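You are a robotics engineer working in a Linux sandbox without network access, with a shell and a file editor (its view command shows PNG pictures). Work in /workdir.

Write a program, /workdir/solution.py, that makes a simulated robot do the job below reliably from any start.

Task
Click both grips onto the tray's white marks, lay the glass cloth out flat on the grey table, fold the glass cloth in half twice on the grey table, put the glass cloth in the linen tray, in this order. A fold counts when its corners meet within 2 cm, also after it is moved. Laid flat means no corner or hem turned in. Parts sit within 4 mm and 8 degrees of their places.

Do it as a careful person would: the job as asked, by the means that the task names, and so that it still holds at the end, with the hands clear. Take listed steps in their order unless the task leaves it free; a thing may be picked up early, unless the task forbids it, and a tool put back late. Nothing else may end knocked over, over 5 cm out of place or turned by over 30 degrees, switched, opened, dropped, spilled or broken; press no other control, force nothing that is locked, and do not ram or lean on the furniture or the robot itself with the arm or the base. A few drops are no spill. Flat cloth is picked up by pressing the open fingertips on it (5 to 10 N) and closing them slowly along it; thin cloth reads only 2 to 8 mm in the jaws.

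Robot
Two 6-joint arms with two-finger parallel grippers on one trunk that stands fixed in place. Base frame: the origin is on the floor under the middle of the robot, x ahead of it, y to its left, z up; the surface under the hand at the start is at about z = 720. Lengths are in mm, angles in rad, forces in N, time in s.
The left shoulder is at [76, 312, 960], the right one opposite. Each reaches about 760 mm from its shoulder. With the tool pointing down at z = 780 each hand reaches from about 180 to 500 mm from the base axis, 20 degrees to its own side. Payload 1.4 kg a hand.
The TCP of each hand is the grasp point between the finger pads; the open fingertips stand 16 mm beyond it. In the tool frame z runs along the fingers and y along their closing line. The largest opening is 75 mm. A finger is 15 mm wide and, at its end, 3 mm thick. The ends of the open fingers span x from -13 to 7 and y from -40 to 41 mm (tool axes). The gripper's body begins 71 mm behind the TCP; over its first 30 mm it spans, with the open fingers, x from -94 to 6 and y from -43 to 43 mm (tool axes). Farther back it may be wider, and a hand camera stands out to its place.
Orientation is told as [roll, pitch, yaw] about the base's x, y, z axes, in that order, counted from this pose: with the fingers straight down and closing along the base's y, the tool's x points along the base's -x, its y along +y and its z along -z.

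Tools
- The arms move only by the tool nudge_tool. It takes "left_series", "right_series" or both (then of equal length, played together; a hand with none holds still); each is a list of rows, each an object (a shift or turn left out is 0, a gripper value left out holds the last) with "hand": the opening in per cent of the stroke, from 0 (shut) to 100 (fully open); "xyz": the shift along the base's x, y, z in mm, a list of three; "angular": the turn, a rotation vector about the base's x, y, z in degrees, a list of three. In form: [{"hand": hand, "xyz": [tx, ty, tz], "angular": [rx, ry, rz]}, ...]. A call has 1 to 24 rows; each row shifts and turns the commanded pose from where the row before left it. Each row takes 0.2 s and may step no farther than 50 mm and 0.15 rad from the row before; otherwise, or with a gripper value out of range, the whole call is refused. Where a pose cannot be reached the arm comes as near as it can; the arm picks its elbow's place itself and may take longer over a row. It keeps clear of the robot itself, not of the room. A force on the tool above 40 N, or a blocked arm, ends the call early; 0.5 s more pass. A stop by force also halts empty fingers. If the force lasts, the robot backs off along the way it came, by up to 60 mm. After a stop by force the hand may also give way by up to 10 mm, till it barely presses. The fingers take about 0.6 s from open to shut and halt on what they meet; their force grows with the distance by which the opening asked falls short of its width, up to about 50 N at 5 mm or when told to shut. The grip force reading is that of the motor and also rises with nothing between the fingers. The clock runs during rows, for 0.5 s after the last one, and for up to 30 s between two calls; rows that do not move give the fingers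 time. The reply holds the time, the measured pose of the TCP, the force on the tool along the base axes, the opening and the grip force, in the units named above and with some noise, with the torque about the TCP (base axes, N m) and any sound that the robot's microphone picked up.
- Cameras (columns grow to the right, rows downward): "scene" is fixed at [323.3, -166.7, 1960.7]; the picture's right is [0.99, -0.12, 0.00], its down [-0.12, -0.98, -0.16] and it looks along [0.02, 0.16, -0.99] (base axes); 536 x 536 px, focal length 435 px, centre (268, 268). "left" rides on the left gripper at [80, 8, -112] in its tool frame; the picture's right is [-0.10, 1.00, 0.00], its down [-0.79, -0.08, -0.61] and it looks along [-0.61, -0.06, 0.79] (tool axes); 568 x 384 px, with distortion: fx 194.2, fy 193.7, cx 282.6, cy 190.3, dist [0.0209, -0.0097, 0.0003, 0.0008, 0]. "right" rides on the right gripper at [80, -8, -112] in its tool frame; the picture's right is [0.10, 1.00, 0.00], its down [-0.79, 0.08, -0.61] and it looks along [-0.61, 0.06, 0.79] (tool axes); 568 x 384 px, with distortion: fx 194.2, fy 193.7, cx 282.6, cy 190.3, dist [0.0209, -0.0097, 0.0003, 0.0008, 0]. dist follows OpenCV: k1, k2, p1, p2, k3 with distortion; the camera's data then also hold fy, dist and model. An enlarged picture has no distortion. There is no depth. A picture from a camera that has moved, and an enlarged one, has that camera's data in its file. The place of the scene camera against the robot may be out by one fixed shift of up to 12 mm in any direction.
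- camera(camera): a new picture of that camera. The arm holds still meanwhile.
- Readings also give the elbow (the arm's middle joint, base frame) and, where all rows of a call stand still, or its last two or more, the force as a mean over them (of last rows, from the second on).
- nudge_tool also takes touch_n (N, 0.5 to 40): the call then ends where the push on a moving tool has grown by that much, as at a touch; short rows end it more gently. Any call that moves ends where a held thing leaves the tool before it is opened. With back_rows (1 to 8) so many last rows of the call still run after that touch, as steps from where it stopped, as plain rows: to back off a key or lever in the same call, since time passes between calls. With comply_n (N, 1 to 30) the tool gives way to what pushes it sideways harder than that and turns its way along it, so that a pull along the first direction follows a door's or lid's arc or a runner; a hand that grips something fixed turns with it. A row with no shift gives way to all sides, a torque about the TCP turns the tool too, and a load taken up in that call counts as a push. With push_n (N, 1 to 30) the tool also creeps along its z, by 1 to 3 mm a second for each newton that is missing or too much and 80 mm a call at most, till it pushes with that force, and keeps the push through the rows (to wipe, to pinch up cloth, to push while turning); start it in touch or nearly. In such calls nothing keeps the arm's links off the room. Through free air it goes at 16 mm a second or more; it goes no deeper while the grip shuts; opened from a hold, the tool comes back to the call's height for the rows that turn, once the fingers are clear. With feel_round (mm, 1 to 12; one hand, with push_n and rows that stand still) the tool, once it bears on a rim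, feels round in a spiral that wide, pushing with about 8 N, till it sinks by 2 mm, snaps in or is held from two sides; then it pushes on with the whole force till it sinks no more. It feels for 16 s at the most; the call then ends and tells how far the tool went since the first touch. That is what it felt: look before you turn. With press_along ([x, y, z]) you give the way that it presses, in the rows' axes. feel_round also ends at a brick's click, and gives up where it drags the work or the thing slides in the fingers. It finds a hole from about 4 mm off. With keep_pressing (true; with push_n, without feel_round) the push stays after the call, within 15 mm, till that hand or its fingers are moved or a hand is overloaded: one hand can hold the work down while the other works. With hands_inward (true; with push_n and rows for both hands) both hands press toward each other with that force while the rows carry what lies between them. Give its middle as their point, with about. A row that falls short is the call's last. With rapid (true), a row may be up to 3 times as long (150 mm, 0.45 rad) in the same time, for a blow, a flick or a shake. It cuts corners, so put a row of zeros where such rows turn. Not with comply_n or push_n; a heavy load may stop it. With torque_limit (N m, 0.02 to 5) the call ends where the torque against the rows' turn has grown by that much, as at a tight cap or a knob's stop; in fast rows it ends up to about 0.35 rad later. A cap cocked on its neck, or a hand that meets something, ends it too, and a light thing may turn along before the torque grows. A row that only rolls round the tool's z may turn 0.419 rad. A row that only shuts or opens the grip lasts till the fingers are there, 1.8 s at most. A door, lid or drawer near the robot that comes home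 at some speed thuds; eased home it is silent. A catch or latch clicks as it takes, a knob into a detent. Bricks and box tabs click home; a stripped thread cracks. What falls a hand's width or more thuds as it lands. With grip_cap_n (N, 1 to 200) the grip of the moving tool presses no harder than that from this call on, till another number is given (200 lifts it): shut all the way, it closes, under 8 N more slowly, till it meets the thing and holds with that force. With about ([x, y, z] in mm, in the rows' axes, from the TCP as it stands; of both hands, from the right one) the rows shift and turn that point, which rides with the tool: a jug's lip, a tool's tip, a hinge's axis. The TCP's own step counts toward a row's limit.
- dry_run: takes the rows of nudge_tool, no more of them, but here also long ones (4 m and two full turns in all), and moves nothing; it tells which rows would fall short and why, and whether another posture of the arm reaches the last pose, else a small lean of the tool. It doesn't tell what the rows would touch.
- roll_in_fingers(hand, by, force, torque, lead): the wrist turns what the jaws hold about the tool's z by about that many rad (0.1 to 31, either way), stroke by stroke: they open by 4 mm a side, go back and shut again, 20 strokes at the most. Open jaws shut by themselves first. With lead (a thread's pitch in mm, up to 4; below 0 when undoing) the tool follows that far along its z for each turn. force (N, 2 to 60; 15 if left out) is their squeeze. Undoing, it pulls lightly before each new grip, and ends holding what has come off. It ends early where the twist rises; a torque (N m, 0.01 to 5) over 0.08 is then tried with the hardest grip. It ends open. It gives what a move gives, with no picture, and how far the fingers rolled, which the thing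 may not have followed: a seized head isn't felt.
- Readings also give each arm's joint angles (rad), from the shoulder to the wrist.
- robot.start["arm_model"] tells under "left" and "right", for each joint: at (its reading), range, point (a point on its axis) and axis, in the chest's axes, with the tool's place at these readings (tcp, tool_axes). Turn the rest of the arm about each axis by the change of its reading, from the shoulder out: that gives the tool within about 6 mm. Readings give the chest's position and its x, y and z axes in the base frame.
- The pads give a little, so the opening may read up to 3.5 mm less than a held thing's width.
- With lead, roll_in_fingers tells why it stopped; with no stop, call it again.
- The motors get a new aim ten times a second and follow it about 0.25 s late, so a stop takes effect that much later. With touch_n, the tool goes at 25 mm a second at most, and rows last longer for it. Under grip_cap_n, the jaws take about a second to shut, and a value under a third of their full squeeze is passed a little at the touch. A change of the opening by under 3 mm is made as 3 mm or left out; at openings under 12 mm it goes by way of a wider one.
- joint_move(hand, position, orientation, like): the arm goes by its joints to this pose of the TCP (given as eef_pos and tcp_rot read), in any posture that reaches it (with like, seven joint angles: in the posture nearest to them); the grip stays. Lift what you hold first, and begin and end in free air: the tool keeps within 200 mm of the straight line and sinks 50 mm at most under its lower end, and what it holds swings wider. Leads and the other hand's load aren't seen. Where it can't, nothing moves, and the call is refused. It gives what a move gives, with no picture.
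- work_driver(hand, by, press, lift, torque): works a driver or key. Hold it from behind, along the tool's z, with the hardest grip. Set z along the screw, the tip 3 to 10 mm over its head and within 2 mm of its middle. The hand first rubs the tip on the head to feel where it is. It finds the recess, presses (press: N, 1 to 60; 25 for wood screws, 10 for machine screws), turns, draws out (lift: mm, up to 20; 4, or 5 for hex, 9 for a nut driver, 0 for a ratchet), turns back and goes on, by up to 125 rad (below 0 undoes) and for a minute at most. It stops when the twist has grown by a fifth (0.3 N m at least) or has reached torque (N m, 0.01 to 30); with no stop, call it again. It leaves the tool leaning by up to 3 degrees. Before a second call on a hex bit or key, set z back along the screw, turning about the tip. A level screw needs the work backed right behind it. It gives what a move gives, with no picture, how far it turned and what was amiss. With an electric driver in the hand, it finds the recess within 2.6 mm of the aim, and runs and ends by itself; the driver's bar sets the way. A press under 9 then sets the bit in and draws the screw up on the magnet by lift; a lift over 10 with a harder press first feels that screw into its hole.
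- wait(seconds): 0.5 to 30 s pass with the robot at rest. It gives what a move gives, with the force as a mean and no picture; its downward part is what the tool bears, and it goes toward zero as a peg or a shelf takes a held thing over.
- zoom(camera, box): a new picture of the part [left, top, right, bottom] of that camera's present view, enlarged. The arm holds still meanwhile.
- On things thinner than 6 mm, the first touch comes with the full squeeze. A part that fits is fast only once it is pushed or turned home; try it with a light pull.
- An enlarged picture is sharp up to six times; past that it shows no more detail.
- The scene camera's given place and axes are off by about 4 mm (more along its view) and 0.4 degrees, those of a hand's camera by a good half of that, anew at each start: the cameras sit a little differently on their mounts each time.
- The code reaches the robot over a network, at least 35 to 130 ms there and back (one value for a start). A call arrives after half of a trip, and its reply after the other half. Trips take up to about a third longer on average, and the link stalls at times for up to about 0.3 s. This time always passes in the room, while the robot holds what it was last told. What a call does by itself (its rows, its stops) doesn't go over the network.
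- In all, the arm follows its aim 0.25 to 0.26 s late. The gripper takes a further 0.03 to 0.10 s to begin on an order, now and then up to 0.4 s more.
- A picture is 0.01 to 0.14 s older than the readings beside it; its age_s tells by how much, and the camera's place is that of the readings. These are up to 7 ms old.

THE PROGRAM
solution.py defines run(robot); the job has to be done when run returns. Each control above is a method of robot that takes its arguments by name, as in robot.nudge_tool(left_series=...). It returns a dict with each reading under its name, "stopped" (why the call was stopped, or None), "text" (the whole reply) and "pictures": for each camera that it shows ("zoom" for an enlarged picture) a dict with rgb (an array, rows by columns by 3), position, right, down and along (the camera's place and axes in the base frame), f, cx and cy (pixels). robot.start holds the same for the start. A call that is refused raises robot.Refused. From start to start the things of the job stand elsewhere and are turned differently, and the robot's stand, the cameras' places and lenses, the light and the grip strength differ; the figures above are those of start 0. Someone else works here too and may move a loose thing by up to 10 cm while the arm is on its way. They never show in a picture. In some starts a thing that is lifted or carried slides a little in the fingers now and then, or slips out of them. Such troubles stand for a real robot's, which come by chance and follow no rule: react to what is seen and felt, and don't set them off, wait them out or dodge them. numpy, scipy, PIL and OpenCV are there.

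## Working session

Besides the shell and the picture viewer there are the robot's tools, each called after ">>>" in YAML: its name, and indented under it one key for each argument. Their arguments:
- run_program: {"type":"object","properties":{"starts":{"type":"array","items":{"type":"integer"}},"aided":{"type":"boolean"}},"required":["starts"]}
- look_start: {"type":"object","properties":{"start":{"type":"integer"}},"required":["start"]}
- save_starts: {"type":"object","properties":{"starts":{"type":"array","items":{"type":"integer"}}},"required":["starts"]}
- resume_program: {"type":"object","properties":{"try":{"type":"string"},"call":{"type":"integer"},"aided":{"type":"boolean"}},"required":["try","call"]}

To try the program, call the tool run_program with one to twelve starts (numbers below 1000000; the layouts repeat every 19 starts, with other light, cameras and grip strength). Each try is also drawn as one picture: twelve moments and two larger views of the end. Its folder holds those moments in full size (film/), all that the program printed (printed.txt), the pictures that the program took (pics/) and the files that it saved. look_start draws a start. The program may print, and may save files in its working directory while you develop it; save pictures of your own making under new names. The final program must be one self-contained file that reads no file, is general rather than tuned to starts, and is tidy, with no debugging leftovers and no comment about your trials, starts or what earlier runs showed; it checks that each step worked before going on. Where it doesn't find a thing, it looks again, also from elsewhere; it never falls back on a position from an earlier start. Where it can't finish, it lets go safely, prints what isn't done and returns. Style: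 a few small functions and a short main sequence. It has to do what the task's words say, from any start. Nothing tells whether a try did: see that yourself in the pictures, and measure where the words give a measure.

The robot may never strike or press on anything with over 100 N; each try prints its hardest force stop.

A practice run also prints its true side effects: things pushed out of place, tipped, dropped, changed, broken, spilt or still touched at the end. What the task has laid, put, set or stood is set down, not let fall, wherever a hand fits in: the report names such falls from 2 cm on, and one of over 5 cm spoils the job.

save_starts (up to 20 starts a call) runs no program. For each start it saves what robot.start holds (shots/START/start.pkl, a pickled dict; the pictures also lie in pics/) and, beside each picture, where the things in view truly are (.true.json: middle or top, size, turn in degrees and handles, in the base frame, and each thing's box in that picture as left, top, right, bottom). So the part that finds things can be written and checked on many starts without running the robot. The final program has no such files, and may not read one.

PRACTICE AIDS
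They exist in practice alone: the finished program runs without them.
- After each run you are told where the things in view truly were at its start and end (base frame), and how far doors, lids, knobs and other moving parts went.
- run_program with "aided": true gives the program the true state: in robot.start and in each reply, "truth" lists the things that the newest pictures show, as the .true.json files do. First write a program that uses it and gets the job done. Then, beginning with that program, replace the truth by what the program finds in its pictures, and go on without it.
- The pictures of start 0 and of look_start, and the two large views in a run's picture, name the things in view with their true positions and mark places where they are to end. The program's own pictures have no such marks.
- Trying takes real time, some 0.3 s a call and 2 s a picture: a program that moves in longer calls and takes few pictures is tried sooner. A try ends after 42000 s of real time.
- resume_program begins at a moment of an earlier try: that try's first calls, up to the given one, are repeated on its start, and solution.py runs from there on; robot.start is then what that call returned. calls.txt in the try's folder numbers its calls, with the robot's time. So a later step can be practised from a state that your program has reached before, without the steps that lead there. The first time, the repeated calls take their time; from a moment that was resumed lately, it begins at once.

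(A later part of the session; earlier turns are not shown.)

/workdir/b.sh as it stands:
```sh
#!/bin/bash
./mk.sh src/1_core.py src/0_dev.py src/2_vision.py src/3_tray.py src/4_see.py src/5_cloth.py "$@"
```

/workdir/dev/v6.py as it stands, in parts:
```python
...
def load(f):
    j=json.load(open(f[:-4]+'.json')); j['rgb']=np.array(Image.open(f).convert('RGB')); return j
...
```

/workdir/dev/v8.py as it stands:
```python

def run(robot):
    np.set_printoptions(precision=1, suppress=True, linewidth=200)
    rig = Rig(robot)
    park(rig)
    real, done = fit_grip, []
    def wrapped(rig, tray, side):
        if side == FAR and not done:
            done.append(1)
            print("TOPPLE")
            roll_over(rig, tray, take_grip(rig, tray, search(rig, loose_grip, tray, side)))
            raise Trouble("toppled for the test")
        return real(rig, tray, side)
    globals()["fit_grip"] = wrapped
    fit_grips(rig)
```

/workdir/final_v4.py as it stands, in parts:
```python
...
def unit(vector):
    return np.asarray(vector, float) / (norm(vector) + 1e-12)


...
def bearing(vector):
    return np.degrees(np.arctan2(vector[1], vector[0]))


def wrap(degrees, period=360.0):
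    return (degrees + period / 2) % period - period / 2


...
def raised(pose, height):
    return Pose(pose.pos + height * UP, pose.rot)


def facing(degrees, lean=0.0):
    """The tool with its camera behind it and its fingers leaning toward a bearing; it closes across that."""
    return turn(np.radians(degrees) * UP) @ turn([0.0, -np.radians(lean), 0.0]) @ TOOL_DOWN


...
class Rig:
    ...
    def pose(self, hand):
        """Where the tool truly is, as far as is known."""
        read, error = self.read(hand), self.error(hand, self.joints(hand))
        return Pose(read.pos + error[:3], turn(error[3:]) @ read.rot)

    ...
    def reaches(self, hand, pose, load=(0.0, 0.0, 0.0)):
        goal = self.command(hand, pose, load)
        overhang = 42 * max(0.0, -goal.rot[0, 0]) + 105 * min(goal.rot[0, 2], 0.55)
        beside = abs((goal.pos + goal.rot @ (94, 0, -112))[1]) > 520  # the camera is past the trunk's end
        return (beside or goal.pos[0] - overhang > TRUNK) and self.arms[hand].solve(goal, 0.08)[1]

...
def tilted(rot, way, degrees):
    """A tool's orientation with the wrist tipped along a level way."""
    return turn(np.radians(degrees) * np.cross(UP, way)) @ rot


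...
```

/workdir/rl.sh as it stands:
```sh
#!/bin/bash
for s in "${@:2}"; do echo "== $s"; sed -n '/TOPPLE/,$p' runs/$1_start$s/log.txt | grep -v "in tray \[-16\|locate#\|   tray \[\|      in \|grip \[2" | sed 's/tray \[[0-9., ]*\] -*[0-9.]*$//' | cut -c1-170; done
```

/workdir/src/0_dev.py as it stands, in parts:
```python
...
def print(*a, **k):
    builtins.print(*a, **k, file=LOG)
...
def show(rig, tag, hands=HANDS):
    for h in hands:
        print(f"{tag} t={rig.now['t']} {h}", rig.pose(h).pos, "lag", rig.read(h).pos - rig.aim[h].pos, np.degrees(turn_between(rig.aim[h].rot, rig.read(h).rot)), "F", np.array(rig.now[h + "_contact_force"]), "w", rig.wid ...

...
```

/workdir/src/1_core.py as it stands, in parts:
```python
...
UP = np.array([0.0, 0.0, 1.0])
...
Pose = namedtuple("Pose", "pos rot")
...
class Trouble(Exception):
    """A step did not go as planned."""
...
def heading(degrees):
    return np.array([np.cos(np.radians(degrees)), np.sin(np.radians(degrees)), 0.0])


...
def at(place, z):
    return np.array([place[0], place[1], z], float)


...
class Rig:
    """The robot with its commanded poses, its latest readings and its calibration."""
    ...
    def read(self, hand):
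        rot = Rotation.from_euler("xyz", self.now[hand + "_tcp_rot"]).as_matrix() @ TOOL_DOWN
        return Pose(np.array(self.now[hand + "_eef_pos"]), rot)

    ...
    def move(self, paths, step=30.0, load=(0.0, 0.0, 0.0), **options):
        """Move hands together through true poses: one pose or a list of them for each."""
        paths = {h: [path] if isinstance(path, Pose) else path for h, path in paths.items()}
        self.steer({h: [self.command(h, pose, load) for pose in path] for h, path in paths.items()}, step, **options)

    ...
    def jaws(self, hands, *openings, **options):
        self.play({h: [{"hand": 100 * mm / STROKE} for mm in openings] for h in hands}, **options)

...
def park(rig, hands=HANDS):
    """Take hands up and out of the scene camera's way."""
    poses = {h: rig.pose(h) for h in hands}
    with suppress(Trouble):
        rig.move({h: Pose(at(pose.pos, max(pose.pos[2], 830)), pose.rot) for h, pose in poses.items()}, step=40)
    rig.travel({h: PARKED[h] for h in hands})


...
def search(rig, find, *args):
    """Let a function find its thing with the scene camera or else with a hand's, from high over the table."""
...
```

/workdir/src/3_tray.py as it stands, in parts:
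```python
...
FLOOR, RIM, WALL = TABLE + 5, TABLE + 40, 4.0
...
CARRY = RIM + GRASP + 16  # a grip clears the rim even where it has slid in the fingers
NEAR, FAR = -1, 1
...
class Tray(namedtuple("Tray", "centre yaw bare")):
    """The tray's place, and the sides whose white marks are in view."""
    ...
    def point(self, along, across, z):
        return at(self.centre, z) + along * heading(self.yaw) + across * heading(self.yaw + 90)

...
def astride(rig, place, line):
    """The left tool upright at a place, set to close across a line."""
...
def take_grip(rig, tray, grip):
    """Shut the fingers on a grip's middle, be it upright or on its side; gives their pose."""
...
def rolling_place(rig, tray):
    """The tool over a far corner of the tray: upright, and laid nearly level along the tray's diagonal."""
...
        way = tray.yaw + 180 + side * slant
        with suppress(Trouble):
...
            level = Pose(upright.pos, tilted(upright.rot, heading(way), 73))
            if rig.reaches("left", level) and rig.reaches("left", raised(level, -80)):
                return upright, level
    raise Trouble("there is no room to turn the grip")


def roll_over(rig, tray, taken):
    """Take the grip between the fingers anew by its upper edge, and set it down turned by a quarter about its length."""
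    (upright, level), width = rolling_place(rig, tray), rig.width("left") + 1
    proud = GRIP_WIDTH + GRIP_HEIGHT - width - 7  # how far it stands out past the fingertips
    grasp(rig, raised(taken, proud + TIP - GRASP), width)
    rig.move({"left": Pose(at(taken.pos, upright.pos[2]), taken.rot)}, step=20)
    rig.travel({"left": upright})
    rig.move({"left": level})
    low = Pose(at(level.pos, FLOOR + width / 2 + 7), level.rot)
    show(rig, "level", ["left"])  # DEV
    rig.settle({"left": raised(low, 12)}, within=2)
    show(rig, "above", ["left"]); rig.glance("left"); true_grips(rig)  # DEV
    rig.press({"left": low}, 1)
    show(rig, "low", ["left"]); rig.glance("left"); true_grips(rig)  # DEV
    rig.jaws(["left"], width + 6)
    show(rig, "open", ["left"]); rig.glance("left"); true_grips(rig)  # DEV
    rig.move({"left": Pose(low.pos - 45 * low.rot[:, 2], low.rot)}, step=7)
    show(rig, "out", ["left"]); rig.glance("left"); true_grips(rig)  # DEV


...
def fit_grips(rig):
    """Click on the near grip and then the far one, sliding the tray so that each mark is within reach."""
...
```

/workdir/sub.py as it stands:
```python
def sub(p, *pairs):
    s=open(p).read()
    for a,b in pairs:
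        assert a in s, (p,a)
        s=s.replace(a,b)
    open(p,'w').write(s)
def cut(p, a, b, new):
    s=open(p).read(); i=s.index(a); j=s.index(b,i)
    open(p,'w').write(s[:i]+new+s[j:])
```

```bash
cd /workdir && ./rl.sh 227 206 | grep -v "      grip\|^level\|^above" | cut -c1-140 | head -44;  ./rl.sh 227 204 | grep -v "      grip\|^level\|^above" | cut -c1-140 | head -34; grep -h NOHOLD runs/227*/log.txt | cut -c1-170
```

```text
== 206
TOPPLE
   TRUE grip  in tray [ 85.1 -55.2] [735.0, 756.0] yaw -29.0 tilt 72 
low t=89.2 left [446.7 320.7 746.9] lag [-0.3  0.2 11.6] [-1.  -1.1 -0.3] F [-4.8  0.7  8.6] w 13.1
   TRUE grip  in tray [ 84.1 -55.3] [731.0, 753.0] yaw -29.0 tilt 74 
open t=90.2 left [446.7 320.7 747. ] lag [-0.3  0.2 11.7] [-1.  -1.3 -0.3] F [-2.9 -0.3  6.4] w 20.0
   TRUE grip  in tray [ 85.1 -56.2] [725.0, 749.0] yaw -29.0 tilt 57 
out t=92.2 left [412.1 343.5 751.5] lag [-0.4 -0.5 -0.9] [-0.   0.5  0. ] F [ 0.8 -0.4 -2.5] w 20.0
   TRUE grip  in tray [ 77.8 -51.7] [725.0, 739.0] yaw -31.0 tilt 90 
Looking again: toppled for the test.
   TRUE grip  in tray [ 77.8 -51.7] [725.0, 739.0] yaw -31.0 tilt 90 
   TRUE grip  in tray [ 85.7 -50.1] [738.0, 764.0] yaw -29.0 tilt 164 
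low t=122.5 left [448.6 321.1 746. ] lag [-0.8 -0.7  7.1] [-0.7 -0.5 -0.3] F [-4.2  0.6  6.6] w 20.9
   TRUE grip  in tray [ 83.8 -51.3] [728.0, 755.0] yaw -29.0 tilt 164 
open t=123.8 left [449.7 321.2 747.5] lag [ 0.3 -0.6  8.6] [-0.1 -1.7 -0.6] F [-2.3 -0.1  6. ] w 27.8
   TRUE grip  in tray [ 94.2 -57.6] [725.0, 739.0] yaw -30.0 tilt 90 
out t=125.8 left [412.9 344.6 754.7] lag [-1.9 -0.8 -1.4] [0.1 0.3 0.2] F [ 0.7 -1.2 -1.5] w 28.1
   TRUE grip  in tray [ 94.2 -57.6] [725.0, 739.0] yaw -30.0 tilt 90 
Looking again: the grip did not stand on its slot.
   TRUE grip  in tray [ 94.2 -57.6] [725.0, 739.0] yaw -30.0 tilt 90 
   TRUE grip  in tray [ 84.9 -53.2] [738.0, 764.0] yaw -29.0 tilt 163 
low t=155.8 left [447.7 319.4 744.8] lag [ 0.6 -1.2  5.7] [-0.2 -0.1 -0.2] F [-2.4  0.3  5.1] w 20.9
   TRUE grip  in tray [ 84.  -54.3] [727.0, 754.0] yaw -29.0 tilt 163 
open t=157.1 left [451.1 321.3 747.3] lag [4.  0.7 8.1] [ 0.5 -1.1 -0.1] F [-1.  -0.5  3. ] w 27.8
   TRUE grip  in tray [ 94.5 -61.6] [725.0, 739.0] yaw -30.0 tilt 90 
out t=159.2 left [412.3 343.5 756. ] lag [-0.1 -0.6 -0.4] [-0.3  0.3 -0. ] F [ 0.1 -2.4 -2.6] w 27.8
   TRUE grip  in tray [ 94.5 -61.6] [725.0, 739.0] yaw -30.0 tilt 90 
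Looking again: the grip did not stand on its slot.
   TRUE grip  in tray [ 94.5 -61.6] [725.0, 739.0] yaw -30.0 tilt 90 
   TRUE grip  in tray [ 84.8 -51.2] [738.0, 764.0] yaw -29.0 tilt 163 
low t=191.9 left [448.  320.4 746.2] lag [-0.1 -0.4  8.8] [-0.7 -0.4 -0.9] F [-0.6  0.3  0.1] w 20.9
   TRUE grip  in tray [ 82.9 -52.3] [728.0, 755.0] yaw -30.0 tilt 163 
open t=192.9 left [449.5 320.8 747.4] lag [ 1.4 -0.  10. ] [ 0.1 -1.  -0.7] F [-1.7 -0.7  4.5] w 27.8
   TRUE grip  in tray [ 95.4 -59.5] [725.0, 739.0] yaw -30.0 tilt 90 
out t=194.9 left [413.9 345.1 752.5] lag [ 0.5  0.7 -2.2] [-0.1  0.3 -0.1] F [ 1.7 -1.9 -5. ] w 28.1
   TRUE grip  in tray [ 95.4 -59.5] [725.0, 739.0] yaw -30.0 tilt 90 
Looking again: the grip did not stand on its slot.
   TRUE grip  in tray [ 95.4 -59.5] [725.0, 739.0] yaw -30.0 tilt 90 
   TRUE grip  in tray [ 82.9 -52.3] [738.0, 764.0] yaw -30.0 tilt 163 
low t=226.3 left [446.9 320.  746.2] lag [-0.2  0.1  8.9] [-0.3 -0.5 -0.7] F [-2.9 -0.2  5.4] w 20.9
   TRUE grip  in tray [ 80.9 -52.5] [729.0, 755.0] yaw -30.0 tilt 164 
open t=227.3 left [448.6 321.1 748.1] lag [ 1.5  1.2 10.8] [ 0.1 -1.6 -0.9] F [-2.6 -0.4  3.8] w 27.8
   TRUE grip  in tray [ 92.5 -60.7] [725.0, 739.0] yaw -30.0 tilt 90 
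out t=229.4 left [413.3 344.  755.6] lag [0.8 0.7 1.1] [-0.   0.4  0.1] F [ 0.8  0.4 -3.2] w 28.1
== 204
TOPPLE
   TRUE grip  in tray [90.7 57.4] [736.0, 757.0] yaw 30.0 tilt 70 
low t=82.9 left [465.4 285.4 743.1] lag [-0.9  1.1  9. ] [-0.3 -1.6  1. ] F [-7.2  2.3 12.2] w 12.9
   TRUE grip  in tray [89.6 56.5] [729.0, 750.0] yaw 30.0 tilt 71 
open t=84.1 left [465.8 285.3 743.2] lag [-0.5  1.   9.1] [-0.4 -1.9  0.9] F [-4.2  1.4  6.8] w 20.1
   TRUE grip  in tray [89.6 56.5] [725.0, 747.0] yaw 30.0 tilt 67 
out t=86.3 left [433.6 259.4 750. ] lag [ 0.3  1.  -1.4] [0.  0.  0.1] F [ 0.8  1.2 -2.3] w 20.1
   TRUE grip  in tray [84.2 54.1] [725.0, 739.0] yaw 29.0 tilt 90 
Looking again: toppled for the test.
   TRUE grip  in tray [84.2 54.1] [725.0, 739.0] yaw 29.0 tilt 90 
   TRUE grip  in tray [86.3 54.9] [739.0, 765.0] yaw 30.0 tilt 163 
low t=121.8 left [466.4 284.3 744.3] lag [0.9 1.8 5.8] [-0.1 -1.   0.7] F [-4.1  0.7  6.6] w 20.7
   TRUE grip  in tray [86.3 54.9] [729.0, 755.0] yaw 30.0 tilt 164 
open t=123.9 left [466.7 285.4 747.6] lag [1.2 2.9 9.1] [-0.3 -2.1  1.1] F [-0.6  0.3  0.4] w 27.9
   TRUE grip  in tray [98.2 61.5] [725.0, 739.0] yaw 30.0 tilt 90 
out t=126.2 left [433.4 257.7 752.9] lag [ 0.8  1.  -3. ] [-0.   0.1  0.2] F [ 1.5  1.5 -3.3] w 27.9
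   TRUE grip  in tray [98.2 61.5] [725.0, 739.0] yaw 30.0 tilt 90 
Looking again: the grip did not stand on its slot.
   TRUE grip  in tray [98.2 61.5] [725.0, 739.0] yaw 30.0 tilt 90 
   TRUE grip  in tray [86.1 52.9] [739.0, 765.0] yaw 30.0 tilt 163 
low t=161.0 left [465.7 286.1 744.3] lag [-0.3  2.2  6.2] [-0.1 -1.4  0.6] F [-4.1  0.2  6.9] w 20.7
   TRUE grip  in tray [85.1 53. ] [729.0, 755.0] yaw 30.0 tilt 164 
open t=163.0 left [466.1 286.  747.5] lag [0.2 2.2 9.5] [-0.2 -2.3  1. ] F [-0.5  0.   0.1] w 27.9
   TRUE grip  in tray [98.1 60.5] [725.0, 739.0] yaw 30.0 tilt 90 
out t=165.2 left [433.5 259.  751.7] lag [ 0.5  1.1 -3.7] [0.  0.1 0.3] F [0.5 2.5 0.7] w 27.9
   TRUE grip  in tray [98.1 60.5] [725.0, 739.0] yaw 30.0 tilt 90 
Looking again: the grip did not stand on its slot.
   TRUE grip  in tray [98.1 60.5] [725.0, 739.0] yaw 30.0 tilt 90 
   TRUE grip  in tray [85.3 55. ] [738.0, 764.0] yaw 30.0 tilt 163 
low t=199.6 left [466.9 286.3 743.7] lag [1.  2.8 3.3] [-0.4 -1.2  0.5] F [-1.8  0.8  5.4] w 20.7
   TRUE grip  in tray [86.2 53.9] [728.0, 754.0] yaw 30.0 tilt 164 
open t=201.2 left [467.2 286.5 747.3] lag [1.5 3.1 6.9] [-0.1 -1.9  0.9] F [ 0.2 -0.3  0. ] w 27.9
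   TRUE grip  in tray [97.2 61.6] [725.0, 739.0] yaw 30.0 tilt 90 
```

```bash
cd /workdir && python3 - <<'EOF'
from sub import *
sub('/workdir/src/3_tray.py',
 ('heading(way), 73)','heading(way), 68)'),
 ('''    rig.move({"left": Pose(low.pos - 45 * low.rot[:, 2], low.rot)}, step=7)
''','''    rig.move({"left": [Pose(low.pos - back * low.rot[:, 2] - 3 * UP, low.rot) for back in (12, 45)]}, step=7)
'''))
EOF
./b.sh dev/v8.py
```

```text
built
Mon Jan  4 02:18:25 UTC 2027
```

>>> run_program:
  starts: [202,206,204,211]
  aided: true

```text
start 202: the program crashed; ended at 478 s after 477 calls; force stops 0; side effects: none; picture: runs/228_start202/film.png
truly, at the start (base frame, mm): linen tray middle [499.0, 259.0, 740.0], turned -95.0 degrees; tray grip middle [451.0, 283.0, 736.0], turned -95.0 degrees; tray grip middle [547.0, 234.0, 736.0], turned -95.0 degrees; glass cloth middle [539.0, -268.0, 738.0], its own corners [[484.0, -154.0, 721.0], [626.0, -178.0, 721.0], [532.0, -300.0, 743.0], [375.0, -360.0, 722.0]], 30% lying open; grey table top [647.0, -61.0, 720.0], turned -90.0 degrees; linen tray top [499.0, 259.0, 725.0], turned -5.0 degrees
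truly, at the end (base frame, mm): linen tray middle [388.0, 262.0, 740.0], turned -95.0 degrees; tray grip middle [226.0, 276.0, 759.0], turned -95.0 degrees; tray grip middle [478.0, 196.0, 732.0], turned -126.0 degrees; glass cloth middle [539.0, -268.0, 738.0], its own corners [[484.0, -154.0, 721.0], [626.0, -178.0, 721.0], [532.0, -300.0, 743.0], [375.0, -360.0, 722.0]], 30% lying open; grey table top [647.0, -61.0, 720.0], turned -90.0 degrees; linen tray top [388.0, 262.0, 725.0], turned -5.0 degrees
Traceback (most recent call last):
  File "solution.py", line 1636, in run
    fit_grips(rig)
    ~~~~~~~~~^^^^^
  File "solution.py", line 947, in fit_grips
    raise Trouble("the grips would not go on")
<run_path>.Trouble: the grips would not go on

start 206: the program crashed; ended at 441 s after 459 calls; force stops 0; side effects: none; picture: runs/228_start206/film.png
truly, at the start (base frame, mm): linen tray middle [400.0, 364.0, 740.0], turned -94.0 degrees; tray grip middle [352.0, 388.0, 736.0], turned -94.0 degrees; tray grip middle [448.0, 340.0, 736.0], turned -94.0 degrees; glass cloth middle [439.0, -168.0, 738.0], its own corners [[384.0, -54.0, 721.0], [526.0, -78.0, 721.0], [432.0, -200.0, 743.0], [275.0, -260.0, 722.0]], 30% lying open; grey table top [547.0, 39.0, 720.0], turned -90.0 degrees; linen tray top [400.0, 364.0, 725.0], turned -4.0 degrees
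truly, at the end (base frame, mm): linen tray middle [389.0, 365.0, 740.0], turned -94.0 degrees; tray grip middle [226.0, 378.0, 759.0], turned -94.0 degrees; tray grip middle [481.0, 298.0, 732.0], turned -125.0 degrees; glass cloth middle [439.0, -168.0, 738.0], its own corners [[384.0, -54.0, 721.0], [526.0, -78.0, 721.0], [432.0, -200.0, 743.0], [275.0, -260.0, 722.0]], 30% lying open; grey table top [547.0, 39.0, 720.0], turned -90.0 degrees; linen tray top [389.0, 365.0, 725.0], turned -4.0 degrees
Traceback (most recent call last):
  File "solution.py", line 1636, in run
    fit_grips(rig)
    ~~~~~~~~~^^^^^
  File "solution.py", line 947, in fit_grips
    raise Trouble("the grips would not go on")
<run_path>.Trouble: the grips would not go on

start 204: the program crashed; ended at 521 s after 481 calls; force stops 0; side effects: none; picture: runs/228_start204/film.png
truly, at the start (base frame, mm): linen tray middle [449.0, 234.0, 740.0], turned -84.0 degrees; tray grip middle [398.0, 249.0, 736.0], turned -84.0 degrees; tray grip middle [501.0, 220.0, 736.0], turned -84.0 degrees; glass cloth middle [489.0, -268.0, 738.0], its own corners [[434.0, -154.0, 721.0], [576.0, -178.0, 721.0], [482.0, -300.0, 743.0], [325.0, -360.0, 722.0]], 30% lying open; grey table top [597.0, -61.0, 720.0], turned -90.0 degrees; linen tray top [449.0, 234.0, 725.0], turned 6.0 degrees
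truly, at the end (base frame, mm): linen tray middle [397.0, 237.0, 740.0], turned -83.0 degrees; tray grip middle [236.0, 216.0, 759.0], turned -83.0 degrees; tray grip middle [486.0, 309.0, 732.0], turned -53.0 degrees; glass cloth middle [489.0, -268.0, 738.0], its own corners [[434.0, -154.0, 721.0], [576.0, -178.0, 721.0], [482.0, -300.0, 743.0], [325.0, -360.0, 722.0]], 30% lying open; grey table top [597.0, -61.0, 720.0], turned -90.0 degrees; linen tray top [397.0, 237.0, 725.0], turned 7.0 degrees
Traceback (most recent call last):
  File "solution.py", line 1636, in run
    fit_grips(rig)
    ~~~~~~~~~^^^^^
  File "solution.py", line 947, in fit_grips
    raise Trouble("the grips would not go on")
<run_path>.Trouble: the grips would not go on

start 211: the program crashed; ended at 676 s after 635 calls; force stops 0; side effects: none; picture: runs/228_start211/film.png
truly, at the start (base frame, mm): linen tray middle [405.0, 291.0, 740.0], turned -80.0 degrees; tray grip middle [352.0, 303.0, 736.0], turned -80.0 degrees; tray grip middle [457.0, 280.0, 736.0], turned -80.0 degrees; glass cloth middle [439.0, -218.0, 738.0], its own corners [[384.0, -104.0, 721.0], [526.0, -128.0, 721.0], [432.0, -250.0, 743.0], [275.0, -310.0, 722.0]], 30% lying open; grey table top [547.0, -11.0, 720.0], turned -90.0 degrees; linen tray top [405.0, 291.0, 725.0], turned 10.0 degrees
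truly, at the end (base frame, mm): linen tray middle [407.0, 294.0, 740.0], turned -80.0 degrees; tray grip middle [247.0, 265.0, 759.0], turned -80.0 degrees; tray grip middle [487.0, 355.0, 732.0], turned -49.0 degrees; glass cloth middle [439.0, -218.0, 738.0], its own corners [[384.0, -104.0, 721.0], [526.0, -128.0, 721.0], [432.0, -250.0, 743.0], [275.0, -310.0, 722.0]], 30% lying open; grey table top [547.0, -11.0, 720.0], turned -90.0 degrees; linen tray top [407.0, 294.0, 725.0], turned 10.0 degrees
Traceback (most recent call last):
  File "solution.py", line 1636, in run
    fit_grips(rig)
    ~~~~~~~~~^^^^^
  File "solution.py", line 947, in fit_grips
    raise Trouble("the grips would not go on")
<run_path>.Trouble: the grips would not go on
```

```bash
cd /workdir && cat > dev/rolls.py <<'EOF'
import sys,glob,re
for f in sorted(glob.glob(f'/workdir/runs/{sys.argv[1]}_start*/log.txt')):
    print(f); L=[l for l in open(f).read().split('\n') if 'in tray [-16' not in l]; row=''
    for i,l in enumerate(L):
        w=l.split(' ')[0]
        if w in('above','low','open','out'):
            m=re.search(r'in tray \[ *([-\d.]+) .*?\] \[(\d+).*tilt (\d+)',L[i+1])
            z=re.search(r'left \[.*? ([\d.]+) *\] lag \[.*? ([-\d.]+) *\]',l)
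            row+=f' | {w} z{z.group(1)} lag{z.group(2)} '+(' '.join(m.groups()) if m else '?')
            if w=='out': print(row); row=''
EOF
python3 dev/rolls.py 228
```

```text
/workdir/runs/228_start202/log.txt
 | above z750.9 lag-2. 88.2 733 68 | low z742.3 lag6.8 88.2 725 68 | open z743.6 lag8.1 87.2 725 73 | out z749.6 lag-5.2 85. 725 90
 | above z755. lag-1.5 83.9 737 159 | low z743.2 lag4. 82.9 726 159 | open z746. lag6.9 95.6 725 90 | out z754.6 lag-3.8 95.6 725 90
 | above z753.4 lag-3.3 83. 734 158 | low z743.5 lag4.2 82.9 725 159 | open z746.2 lag6.9 96.7 725 90 | out z755.8 lag-2.8 96.7 725 90
 | above z753.3 lag-1.6 82.8 735 158 | low z742.8 lag5.4 83.9 725 159 | open z745.8 lag8.4 96.6 725 90 | out z754.1 lag-2.7 96.6 725 90
 | above z753.7 lag-3.1 82.9 735 158 | low z743. lag3.7 81.8 725 158 | open z747.8 lag8.6 94.5 725 90 | out z753.9 lag-4.8 94.5 725 90
 | above z753.9 lag-3.7 84.9 734 158 | low z743.9 lag3.8 83.9 725 158 | open z747.8 lag7.8 98.7 725 90 | out z755. lag-4.4 98.7 725 90
 | above z754.8 lag-5.1 83.9 736 158 | low z744. lag1.6 83.9 725 158 | open z747.4 lag5. 100.7 725 90 | out z757.6 lag-4.2 100.7 725 90
 | above z755.2 lag-1.6 85.9 736 159 | low z743.5 lag4.1 83.9 725 159 | open z747.9 lag8.5 98.7 725 90 | out z755.9 lag-2.9 98.7 725 90
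 | above z755. lag-4. 83.9 735 158 | low z744. lag2.5 83.9 725 158 | open z746.7 lag5.3 96.7 725 90 | out z756.9 lag-3.9 96.7 725 90
 | above z753.9 lag-3.1 84.8 735 158 | low z743.5 lag4. 83.7 725 158 | open z747.5 lag8. 96.4 725 90 | out z755.2 lag-3.7 96.4 725 90
 | above z754.5 lag-2.5 83.8 735 158 | low z744.1 lag4.6 82.8 725 158 | open z746.8 lag7.3 96.5 725 90 | out z755.5 lag-3.4 96.5 725 90
 | above z753.8 lag-4.7 83.8 733 158 | low z744.3 lag3.3 82.8 725 158 | open z746.8 lag5.8 95.4 725 90 | out z756.5 lag-3.9 95.4 725 90
/workdir/runs/228_start204/log.txt
 | above z750.4 lag-0.7 90.7 732 67 | low z741.7 lag7. 90.7 725 68 | open z741.6 lag6.9 89.6 725 77 | out z750.9 lag-2.1 88.4 725 90
 | above z755.3 lag0.2 85.6 737 158 | low z743.3 lag4.7 83.6 725 158 | open z745.4 lag6.8 97.6 725 90 | out z754.7 lag-2.1 97.6 725 90
 | above z755.7 lag0.6 86.3 737 158 | low z743.3 lag4.5 85.3 725 158 | open z745.6 lag6.9 99.3 725 90 | out z755.4 lag-1.6 99.3 725 90
 | above z755.2 lag0.7 86.2 737 158 | low z743.5 lag5.4 84.1 725 158 | open z745.6 lag7.6 97. 725 90 | out z754.7 lag-1.6 97. 725 90
 | above z754.9 lag-0.1 83.2 737 158 | low z742.4 lag3.8 84.1 725 158 | open z745.7 lag7.1 96.1 725 90 | out z755. lag-1.8 96.1 725 90
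 | above z755.6 lag1.4 84.9 739 158 | low z742.2 lag4.3 83.9 725 158 | open z746. lag8.1 95.9 725 90 | out z754.3 lag-1.8 95.9 725 90
 | above z755.1 lag0.9 86.2 736 158 | low z743. lag5.2 85.1 725 158 | open z745. lag7.2 98.1 725 90 | out z753.5 lag-2.5 98.1 725 90
 | above z755.8 lag0.9 85.3 738 158 | low z742.1 lag3.6 84.2 725 158 | open z745.2 lag6.7 96.1 725 90 | out z754.8 lag-1.8 96.1 725 90
 | above z754.7 lag-0.2 86.3 736 158 | low z743.1 lag4.6 84.3 725 158 | open z745.1 lag6.6 97.4 725 90 | out z755.1 lag-1.7 97.4 725 90
 | above z755. lag-0.6 85.2 738 158 | low z741.8 lag2.6 85. 725 158 | open z745.8 lag6.6 98.9 725 90 | out z755.3 lag-2.2 98.9 725 90
 | above z756. lag2.5 84.3 738 158 | low z742.1 lag5. 82.4 725 158 | open z745.2 lag8.1 96.2 725 90 | out z752.9 lag-2.3 96.2 725 90
 | above z755.1 lag0.2 85.2 737 159 | low z742.4 lag3.8 84.2 725 158 | open z744.9 lag6.4 97.1 725 90 | out z754.7 lag-2. 97.1 725 90
/workdir/runs/228_start206/log.txt
 | above z751.2 lag-0.1 84.1 732 68 | low z742.9 lag7.7 83.1 725 69 | open z743.5 lag8.3 83.1 725 75 | out z751. lag-2.2 80. 725 90
 | above z754.3 lag-4.9 81.1 735 158 | low z744.7 lag1.7 81.1 725 158 | open z747. lag3.9 93.6 725 90 | out z758.1 lag-3. 93.6 725 90
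 | above z754.2 lag-1. 81. 735 158 | low z743.7 lag4.6 81. 725 159 | open z746.6 lag7.5 92.5 725 90 | out z755.3 lag-1.8 92.5 725 90
 | above z754.3 lag-1.9 81.9 734 158 | low z744.9 lag4.9 81.9 725 158 | open z746.7 lag6.7 94.5 725 90 | out z753.4 lag-4.7 94.5 725 90
 | above z754.8 lag-0.1 80.9 736 158 | low z743.3 lag4.4 81.9 725 159 | open z746.2 lag7.3 94.4 725 90 | out z751.9 lag-4.9 94.4 725 90
 | above z754.3 lag-0.7 82.9 735 158 | low z743.8 lag4.9 79.9 725 158 | open z746. lag7.1 93.5 725 90 | out z752.6 lag-4.4 93.5 725 90
 | above z755.3 lag0.3 82.9 736 158 | low z743.9 lag5. 80.9 725 158 | open z746.8 lag7.9 94.4 725 90 | out z753.9 lag-3. 94.4 725 90
 | above z756. lag0.9 79.8 737 158 | low z744.1 lag5.1 79.8 725 158 | open z746.8 lag7.8 92.3 725 90 | out z755.5 lag-1.6 92.3 725 90
 | above z754.3 lag-2.7 82.9 734 158 | low z744.4 lag3.6 82.9 725 159 | open z747.1 lag6.3 95.5 725 90 | out z755.6 lag-3.3 95.5 725 90
 | above z755.8 lag0.7 81.8 736 158 | low z744.5 lag5.6 79.9 725 159 | open z747.4 lag8.4 92.3 725 90 | out z754.5 lag-2.5 92.3 725 90
 | above z754.5 lag-0.4 83.9 734 158 | low z744.8 lag6. 83.9 725 158 | open z747. lag8.3 96.4 725 90 | out z753.1 lag-3.7 96.4 725 90
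/workdir/runs/228_start211/log.txt
 | above z750.9 lag-0.2 84.7 731 67 | low z743.9 lag9.2 84.9 725 68 | open z745.7 lag11. 83.7 725 73 | out z751.6 lag-1.4 81.4 725 90
 | above z755.8 lag0.8 84.3 735 157 | low z745. lag6.4 84.5 725 158 | open z749.1 lag10.5 97.1 725 90 | out z754. lag-2.9 97.1 725 90
 | above z754.2 lag-0.8 84.2 734 158 | low z744.5 lag5.9 83.4 725 158 | open z748.2 lag9.6 95.7 725 90 | out z754.5 lag-2.4 95.7 725 90
 | above z754.2 lag-3.3 83.4 735 158 | low z744. lag2.9 82.2 725 158 | open z746.2 lag5.1 95.6 725 90 | out z754.7 lag-4.6 95.6 725 90
 | above z753.7 lag-5.1 83. 734 158 | low z743.7 lag1.4 84. 725 158 | open z746.4 lag4. 97.4 725 90 | out z757.1 lag-3.5 97.4 725 90
 | above z753.9 lag-2.9 84.5 735 158 | low z743.8 lag3.4 84.5 725 159 | open z745.8 lag5.4 96.9 725 90 | out z754.5 lag-4.2 96.9 725 90
 | above z753.5 lag-4.1 83.4 734 158 | low z743.3 lag2.1 82.4 725 158 | open z747.1 lag5.9 94.9 725 90 | out z754. lag-5.4 94.9 725 90
 | above z754.5 lag-1.5 84.2 735 158 | low z743.4 lag3.9 83. 725 159 | open z746.2 lag6.6 83. 725 159 | out z753.5 lag-4.3 78.4 725 180
 | above z750.5 lag-6.5 91.9 733 109 | low z741.4 lag0.9 91.7 725 109 | open z741.3 lag0.8 91.5 725 101 | out z752.7 lag-6. 89.4 725 90
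```

```bash
cd /workdir && python3 - <<'EOF'
from sub import *
sub('/workdir/src/3_tray.py',
 ('heading(way), 68)','heading(way), 69)'),
 ('rig.jaws(["left"], width + 6)','rig.jaws(["left"], width + 2)  # so little that it cannot tip forward again'),
 ('- width - 7  #','- width - 6  #'),
 ('''    rig.move({"left": [Pose(low.pos - back * low.rot[:, 2] - 3 * UP, low.rot) for back in (12, 45)]}, step=7)
''','''    rig.move({"left": [Pose(low.pos - 20 * at(low.rot[:, 2], 0), low.rot), Pose(low.pos - 45 * low.rot[:, 2], low.rot)]}, step=7)
'''))
EOF
cat > dev/v9.py <<'EOF'

def run(robot):
    np.set_printoptions(precision=1, suppress=True, linewidth=200)
    rig = Rig(robot)
    park(rig)
    real, done = fit_grip, []
    def wrapped(rig, tray, side):
        if side == FAR and len(done) < 4:
            done.append(1)
            print("TOPPLE")
            roll_over(rig, tray, take_grip(rig, tray, search(rig, loose_grip, tray, side)))
            raise Trouble("toppled for the test")
        if side == NEAR: return real(rig, tray, side)
    globals()["fit_grip"] = wrapped
    fit_grips(rig)
EOF
./b.sh dev/v9.py
```

```text
built
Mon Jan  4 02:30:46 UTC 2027
```

>>> run_program:
  starts: [202,206,204,211]
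  aided: true

```text
start 202: the program ran to its end; ended at 205 s after 193 calls; force stops 0; side effects: none; picture: runs/229_start202/film.png
truly, at the start (base frame, mm): linen tray middle [499.0, 259.0, 740.0], turned -95.0 degrees; tray grip middle [451.0, 283.0, 736.0], turned -95.0 degrees; tray grip middle [547.0, 234.0, 736.0], turned -95.0 degrees; glass cloth middle [539.0, -268.0, 738.0], its own corners [[484.0, -154.0, 721.0], [626.0, -178.0, 721.0], [532.0, -300.0, 743.0], [375.0, -360.0, 722.0]], 30% lying open; grey table top [647.0, -61.0, 720.0], turned -90.0 degrees; linen tray top [499.0, 259.0, 725.0], turned -5.0 degrees
truly, at the end (base frame, mm): linen tray middle [389.0, 260.0, 740.0], turned -95.0 degrees; tray grip middle [226.0, 275.0, 759.0], turned -95.0 degrees; tray grip middle [477.0, 194.0, 732.0], turned -125.0 degrees; glass cloth middle [539.0, -268.0, 738.0], its own corners [[484.0, -154.0, 721.0], [626.0, -178.0, 721.0], [532.0, -300.0, 743.0], [375.0, -360.0, 722.0]], 30% lying open; grey table top [647.0, -61.0, 720.0], turned -90.0 degrees; linen tray top [389.0, 260.0, 725.0], turned -5.0 degrees

start 206: the program ran to its end; ended at 207 s after 219 calls; force stops 0; side effects: none; picture: runs/229_start206/film.png
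truly, at the start (base frame, mm): linen tray middle [400.0, 364.0, 740.0], turned -94.0 degrees; tray grip middle [352.0, 388.0, 736.0], turned -94.0 degrees; tray grip middle [448.0, 340.0, 736.0], turned -94.0 degrees; glass cloth middle [439.0, -168.0, 738.0], its own corners [[384.0, -54.0, 721.0], [526.0, -78.0, 721.0], [432.0, -200.0, 743.0], [275.0, -260.0, 722.0]], 30% lying open; grey table top [547.0, 39.0, 720.0], turned -90.0 degrees; linen tray top [400.0, 364.0, 725.0], turned -4.0 degrees
truly, at the end (base frame, mm): linen tray middle [391.0, 366.0, 740.0], turned -95.0 degrees; tray grip middle [228.0, 379.0, 759.0], turned -95.0 degrees; tray grip middle [483.0, 301.0, 732.0], turned -124.0 degrees; glass cloth middle [439.0, -168.0, 738.0], its own corners [[384.0, -54.0, 721.0], [526.0, -78.0, 721.0], [432.0, -200.0, 743.0], [275.0, -260.0, 722.0]], 30% lying open; grey table top [547.0, 39.0, 720.0], turned -90.0 degrees; linen tray top [391.0, 366.0, 725.0], turned -5.0 degrees

start 204: the program ran to its end; ended at 216 s after 200 calls; force stops 0; side effects: none; picture: runs/229_start204/film.png
truly, at the start (base frame, mm): linen tray middle [449.0, 234.0, 740.0], turned -84.0 degrees; tray grip middle [398.0, 249.0, 736.0], turned -84.0 degrees; tray grip middle [501.0, 220.0, 736.0], turned -84.0 degrees; glass cloth middle [489.0, -268.0, 738.0], its own corners [[434.0, -154.0, 721.0], [576.0, -178.0, 721.0], [482.0, -300.0, 743.0], [325.0, -360.0, 722.0]], 30% lying open; grey table top [597.0, -61.0, 720.0], turned -90.0 degrees; linen tray top [449.0, 234.0, 725.0], turned 6.0 degrees
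truly, at the end (base frame, mm): linen tray middle [390.0, 236.0, 740.0], turned -84.0 degrees; tray grip middle [228.0, 220.0, 759.0], turned -85.0 degrees; tray grip middle [483.0, 306.0, 732.0], turned -55.0 degrees; glass cloth middle [489.0, -268.0, 738.0], its own corners [[434.0, -154.0, 721.0], [576.0, -178.0, 721.0], [482.0, -300.0, 743.0], [325.0, -360.0, 722.0]], 30% lying open; grey table top [597.0, -61.0, 720.0], turned -90.0 degrees; linen tray top [390.0, 236.0, 725.0], turned 6.0 degrees

start 211: the program ran to its end; ended at 216 s after 216 calls; force stops 0; side effects: none; picture: runs/229_start211/film.png
truly, at the start (base frame, mm): linen tray middle [405.0, 291.0, 740.0], turned -80.0 degrees; tray grip middle [352.0, 303.0, 736.0], turned -80.0 degrees; tray grip middle [457.0, 280.0, 736.0], turned -80.0 degrees; glass cloth middle [439.0, -218.0, 738.0], its own corners [[384.0, -104.0, 721.0], [526.0, -128.0, 721.0], [432.0, -250.0, 743.0], [275.0, -310.0, 722.0]], 30% lying open; grey table top [547.0, -11.0, 720.0], turned -90.0 degrees; linen tray top [405.0, 291.0, 725.0], turned 10.0 degrees
truly, at the end (base frame, mm): linen tray middle [409.0, 293.0, 740.0], turned -79.0 degrees; tray grip middle [249.0, 262.0, 759.0], turned -79.0 degrees; tray grip middle [497.0, 374.0, 732.0], turned -48.0 degrees; glass cloth middle [439.0, -218.0, 738.0], its own corners [[384.0, -104.0, 721.0], [526.0, -128.0, 721.0], [432.0, -250.0, 743.0], [275.0, -310.0, 722.0]], 30% lying open; grey table top [547.0, -11.0, 720.0], turned -90.0 degrees; linen tray top [409.0, 293.0, 725.0], turned 11.0 degrees
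```

```bash
cd /workdir && python3 dev/rolls.py 229; grep -h "NOHOLD\|Looking" runs/229*/log.txt | grep -v test | cut -c1-170
```

```text
/workdir/runs/229_start202/log.txt
 | above z750.2 lag-1. 85.5 733 69 | low z741.1 lag7.1 85.5 725 70 | open z743.1 lag9.1 86.4 725 67 | out z752.6 lag-2.7 81.6 725 90
 | above z754.4 lag-0.5 83.8 734 23 | low z744.4 lag6.9 83.8 725 22 | open z747.7 lag10.2 93.3 725 90 | out z756.3 lag-2.7 93.3 725 90
 | above z754.1 lag-2.8 83.7 736 159 | low z742.8 lag3.2 82.7 725 159 | open z746.4 lag6.7 91.5 725 90 | out z758.1 lag-3. 91.5 725 90
 | above z754. lag-0.8 83.8 733 22 | low z744.7 lag7.4 82.8 725 21 | open z748. lag10.7 93.4 725 90 | out z756.9 lag-2.1 93.4 725 90
/workdir/runs/229_start204/log.txt
 | above z751.3 lag0.2 89.5 733 69 | low z742.2 lag7.3 90.4 725 69 | open z742.2 lag7.3 90.4 725 71 | out z753.1 lag-2.2 86.3 725 90
 | above z756.7 lag1.6 87.1 738 159 | low z743.9 lag5.2 87.1 725 159 | open z744.7 lag6. 101. 725 90 | out z757.7 lag-1.4 101. 725 90
 | above z755. lag-0. 85.3 737 159 | low z742.5 lag3.8 85.2 725 159 | open z743.2 lag4.5 92.5 725 90 | out z756.6 lag-2.5 92.5 725 90
 | above z755.8 lag0.6 87.1 738 160 | low z743. lag4.1 86. 725 159 | open z745.7 lag6.8 99.8 725 90 | out z757.2 lag-2.1 99.8 725 90
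/workdir/runs/229_start206/log.txt
 | above z750.1 lag-2.5 86.2 730 68 | low z742.9 lag6.5 85.2 725 69 | open z741.5 lag5.1 85.2 725 76 | out z754.7 lag-2.1 83. 725 90
 | above z753.3 lag-5.9 83. 734 159 | low z744.5 lag1.3 82. 725 159 | open z745.2 lag2. 96.8 725 90 | out z759.2 lag-4.2 96.8 725 90
 | above z754.6 lag-0.6 81. 735 159 | low z743.6 lag4.5 81. 725 160 | open z744.7 lag5.6 89.4 725 90 | out z757.4 lag-1.9 89.4 725 90
 | above z755.4 lag-0.5 82.7 736 159 | low z744.1 lag4.2 83.7 725 159 | open z746.9 lag7. 97.3 725 90 | out z756.1 lag-4. 97.3 725 90
/workdir/runs/229_start211/log.txt
 | above z749.9 lag-2.3 86. 730 68 | low z744. lag8.1 87. 725 70 | open z742.4 lag6.6 86.8 725 77 | out z752.9 lag-3.4 84.4 725 90
 | above z754.7 lag0.7 86.4 734 159 | low z744.9 lag7.2 85.4 725 159 | open z745.4 lag7.7 99.1 725 90 | out z756.5 lag-1.6 99.1 725 90
 | above z754.4 lag-0.6 85.6 735 159 | low z744.2 lag5.6 85.6 725 159 | open z745. lag6.5 99.3 725 90 | out z756.8 lag-2.3 99.3 725 90
 | above z754.6 lag-1. 86.6 734 159 | low z745.2 lag6. 86.8 725 159 | open z746.9 lag7.7 101.8 725 90 | out z756.8 lag-2.9 101.8 725 90
```

```bash
cd /workdir && python3 - <<'EOF'
from sub import *
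p='/workdir/src/3_tray.py'
cut(p,'    rig.jaws(["left"], width + 2)','    show(rig, "out"','''    rest, back = rig.pose("left").pos + 2 * UP, -unit(at(low.rot[:, 2], 0))
    path = [Pose(rest + run * back, low.rot) for run in (0, 29, 58)]
    rig.move({"left": path}, step=15, openings=(0, 0, width + 6))  # let go while drawing back, so that it tips the right way
''')
sub(p,('- width - 6  #','- width - 7  #'),
 ('''        with suppress(Trouble):
            upright = astride(rig, tray.point(along, side * 45, CARRY + 20), way + 90)
            level = Pose(upright.pos, tilted(upright.rot, heading(way), 69))
            if rig.reaches("left", level) and rig.reaches("left", raised(level, -80)):
                return upright, level
''','''        upright = Pose(tray.point(along, side * 45, CARRY + 20), facing(faced + wrap(way + 90 - faced, 180)))
        level = Pose(upright.pos, tilted(upright.rot, heading(way), 69))
        if all(rig.reaches("left", pose) for pose in (upright, level, raised(level, -80), Pose(at(level.pos, FLOOR) + 60 * heading(way), level.rot))):
            return upright, level
'''),
 ('''    for along, slant, side in product((70, 85, 55), (30, 38), (-1, 1)):
''','''    faced = bearing(-rig.pose("left").rot[:, 0])
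    for side, slant, along in product((-1, 1), (30, 38), (85, 100, 70)):
'''))
EOF
./b.sh dev/v9.py; cat > /tmp/reach.py <<'EOF'
import pickle,glob,sys,numpy as np
sys.path.insert(0,'/workdir')
from final_v4 import *
st=pickle.load(open(sorted(glob.glob('/workdir/shots/*/start.pkl'))[0],'rb'))
class R: start=st
rig=Rig(R)
for c in ((385,225),(385,300),(385,380),(440,225),(440,380),(500,225),(500,380)):
  for yaw in (-10,0,10):
    tray=Tray(np.array(c),yaw,()); out=[]
    for faced in (-90,90):
        ok=[]
        for side, slant, along in product((-1, 1), (30, 38), (85, 100, 70,40)):
            way = tray.yaw + 180 + side * slant
            upright = Pose(tray.point(along, side * 45, 816), facing(faced + wrap(way + 90 - faced, 180)))
            level = Pose(upright.pos, tilted(upright.rot, heading(way), 69))
            if all(rig.reaches("left", pose) for pose in (upright, level, raised(level, -80), Pose(at(level.pos, 745) + 60 * heading(way), level.rot))): ok.append((side,slant,along))
        out.append((faced,ok[:3]))
    print(c,yaw,out)
EOF
python3 /tmp/reach.py
```

```text
built
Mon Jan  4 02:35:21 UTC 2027
(385, 225) -10 [(-90, [(1, 30, 85), (1, 30, 100), (1, 30, 70)]), (90, [(-1, 30, 100), (-1, 38, 85), (-1, 38, 100)])]
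(385, 225) 0 [(-90, [(1, 30, 85), (1, 30, 100), (1, 30, 70)]), (90, [(-1, 38, 100)])]
(385, 225) 10 [(-90, [(1, 30, 85), (1, 30, 100), (1, 30, 70)]), (90, [])]
(385, 300) -10 [(-90, [(1, 38, 85), (1, 38, 100)]), (90, [(-1, 30, 85), (-1, 30, 100), (-1, 30, 70)])]
(385, 300) 0 [(-90, [(1, 30, 85), (1, 30, 100), (1, 38, 85)]), (90, [(-1, 30, 85), (-1, 30, 100), (-1, 38, 85)])]
(385, 300) 10 [(-90, [(1, 30, 85), (1, 30, 100), (1, 30, 70)]), (90, [(-1, 38, 85), (-1, 38, 100)])]
(385, 380) -10 [(-90, []), (90, [(-1, 30, 85), (-1, 30, 100), (-1, 30, 70)])]
(385, 380) 0 [(-90, [(1, 38, 100)]), (90, [(-1, 30, 85), (-1, 30, 100), (-1, 30, 70)])]
(385, 380) 10 [(-90, [(1, 30, 100), (1, 38, 85), (1, 38, 100)]), (90, [(-1, 30, 85), (-1, 30, 100), (-1, 30, 70)])]
(440, 225) -10 [(-90, [(1, 30, 85), (1, 30, 100), (1, 30, 70)]), (90, [(-1, 30, 85), (-1, 30, 100), (-1, 30, 70)])]
(440, 225) 0 [(-90, [(1, 30, 85), (1, 30, 100), (1, 30, 70)]), (90, [(-1, 30, 85), (-1, 30, 100), (-1, 38, 85)])]
(440, 225) 10 [(-90, [(1, 30, 85), (1, 30, 100), (1, 30, 70)]), (90, [(-1, 38, 85), (-1, 38, 100)])]
(440, 380) -10 [(-90, [(1, 38, 85), (1, 38, 100)]), (90, [(-1, 30, 85), (-1, 30, 100), (-1, 30, 70)])]
(440, 380) 0 [(-90, [(1, 30, 85), (1, 30, 100), (1, 38, 85)]), (90, [(-1, 30, 85), (-1, 30, 100), (-1, 30, 70)])]
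(440, 380) 10 [(-90, [(1, 30, 85), (1, 30, 100), (1, 30, 70)]), (90, [(-1, 30, 85), (-1, 30, 100), (-1, 30, 70)])]
(500, 225) -10 [(-90, [(-1, 30, 85), (-1, 30, 70), (1, 30, 40)]), (90, [(-1, 30, 40), (-1, 38, 40), (1, 30, 85)])]
(500, 225) 0 [(-90, [(-1, 38, 85), (-1, 38, 70), (1, 30, 40)]), (90, [(-1, 30, 40), (-1, 38, 40)])]
(500, 225) 10 [(-90, [(1, 30, 40), (1, 38, 40)]), (90, [(-1, 38, 40)])]
(500, 380) -10 [(-90, [(1, 38, 40)]), (90, [(-1, 30, 40), (-1, 38, 40)])]
(500, 380) 0 [(-90, [(1, 30, 40), (1, 38, 40)]), (90, [(-1, 30, 40), (-1, 38, 40), (1, 38, 85)])]
(500, 380) 10 [(-90, [(-1, 30, 85), (-1, 30, 70), (1, 30, 40)]), (90, [(-1, 30, 40), (-1, 38, 40), (1, 30, 85)])]
```

```bash
cd /workdir && python3 - <<'EOF'
from sub import *
p='/workdir/src/3_tray.py'
sub(p,('''    faced = bearing(-rig.pose("left").rot[:, 0])
    for side, slant, along in product((-1, 1), (30, 38), (85, 100, 70)):
''','''    for along, slant, side in product((85, 40), (30, 38), (-1, 1)):
'''),('facing(faced + wrap(way + 90 - faced, 180))','facing(way + side * 90)'))
EOF
./b.sh dev/v9.py
```

```text
built
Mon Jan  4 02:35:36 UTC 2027
```

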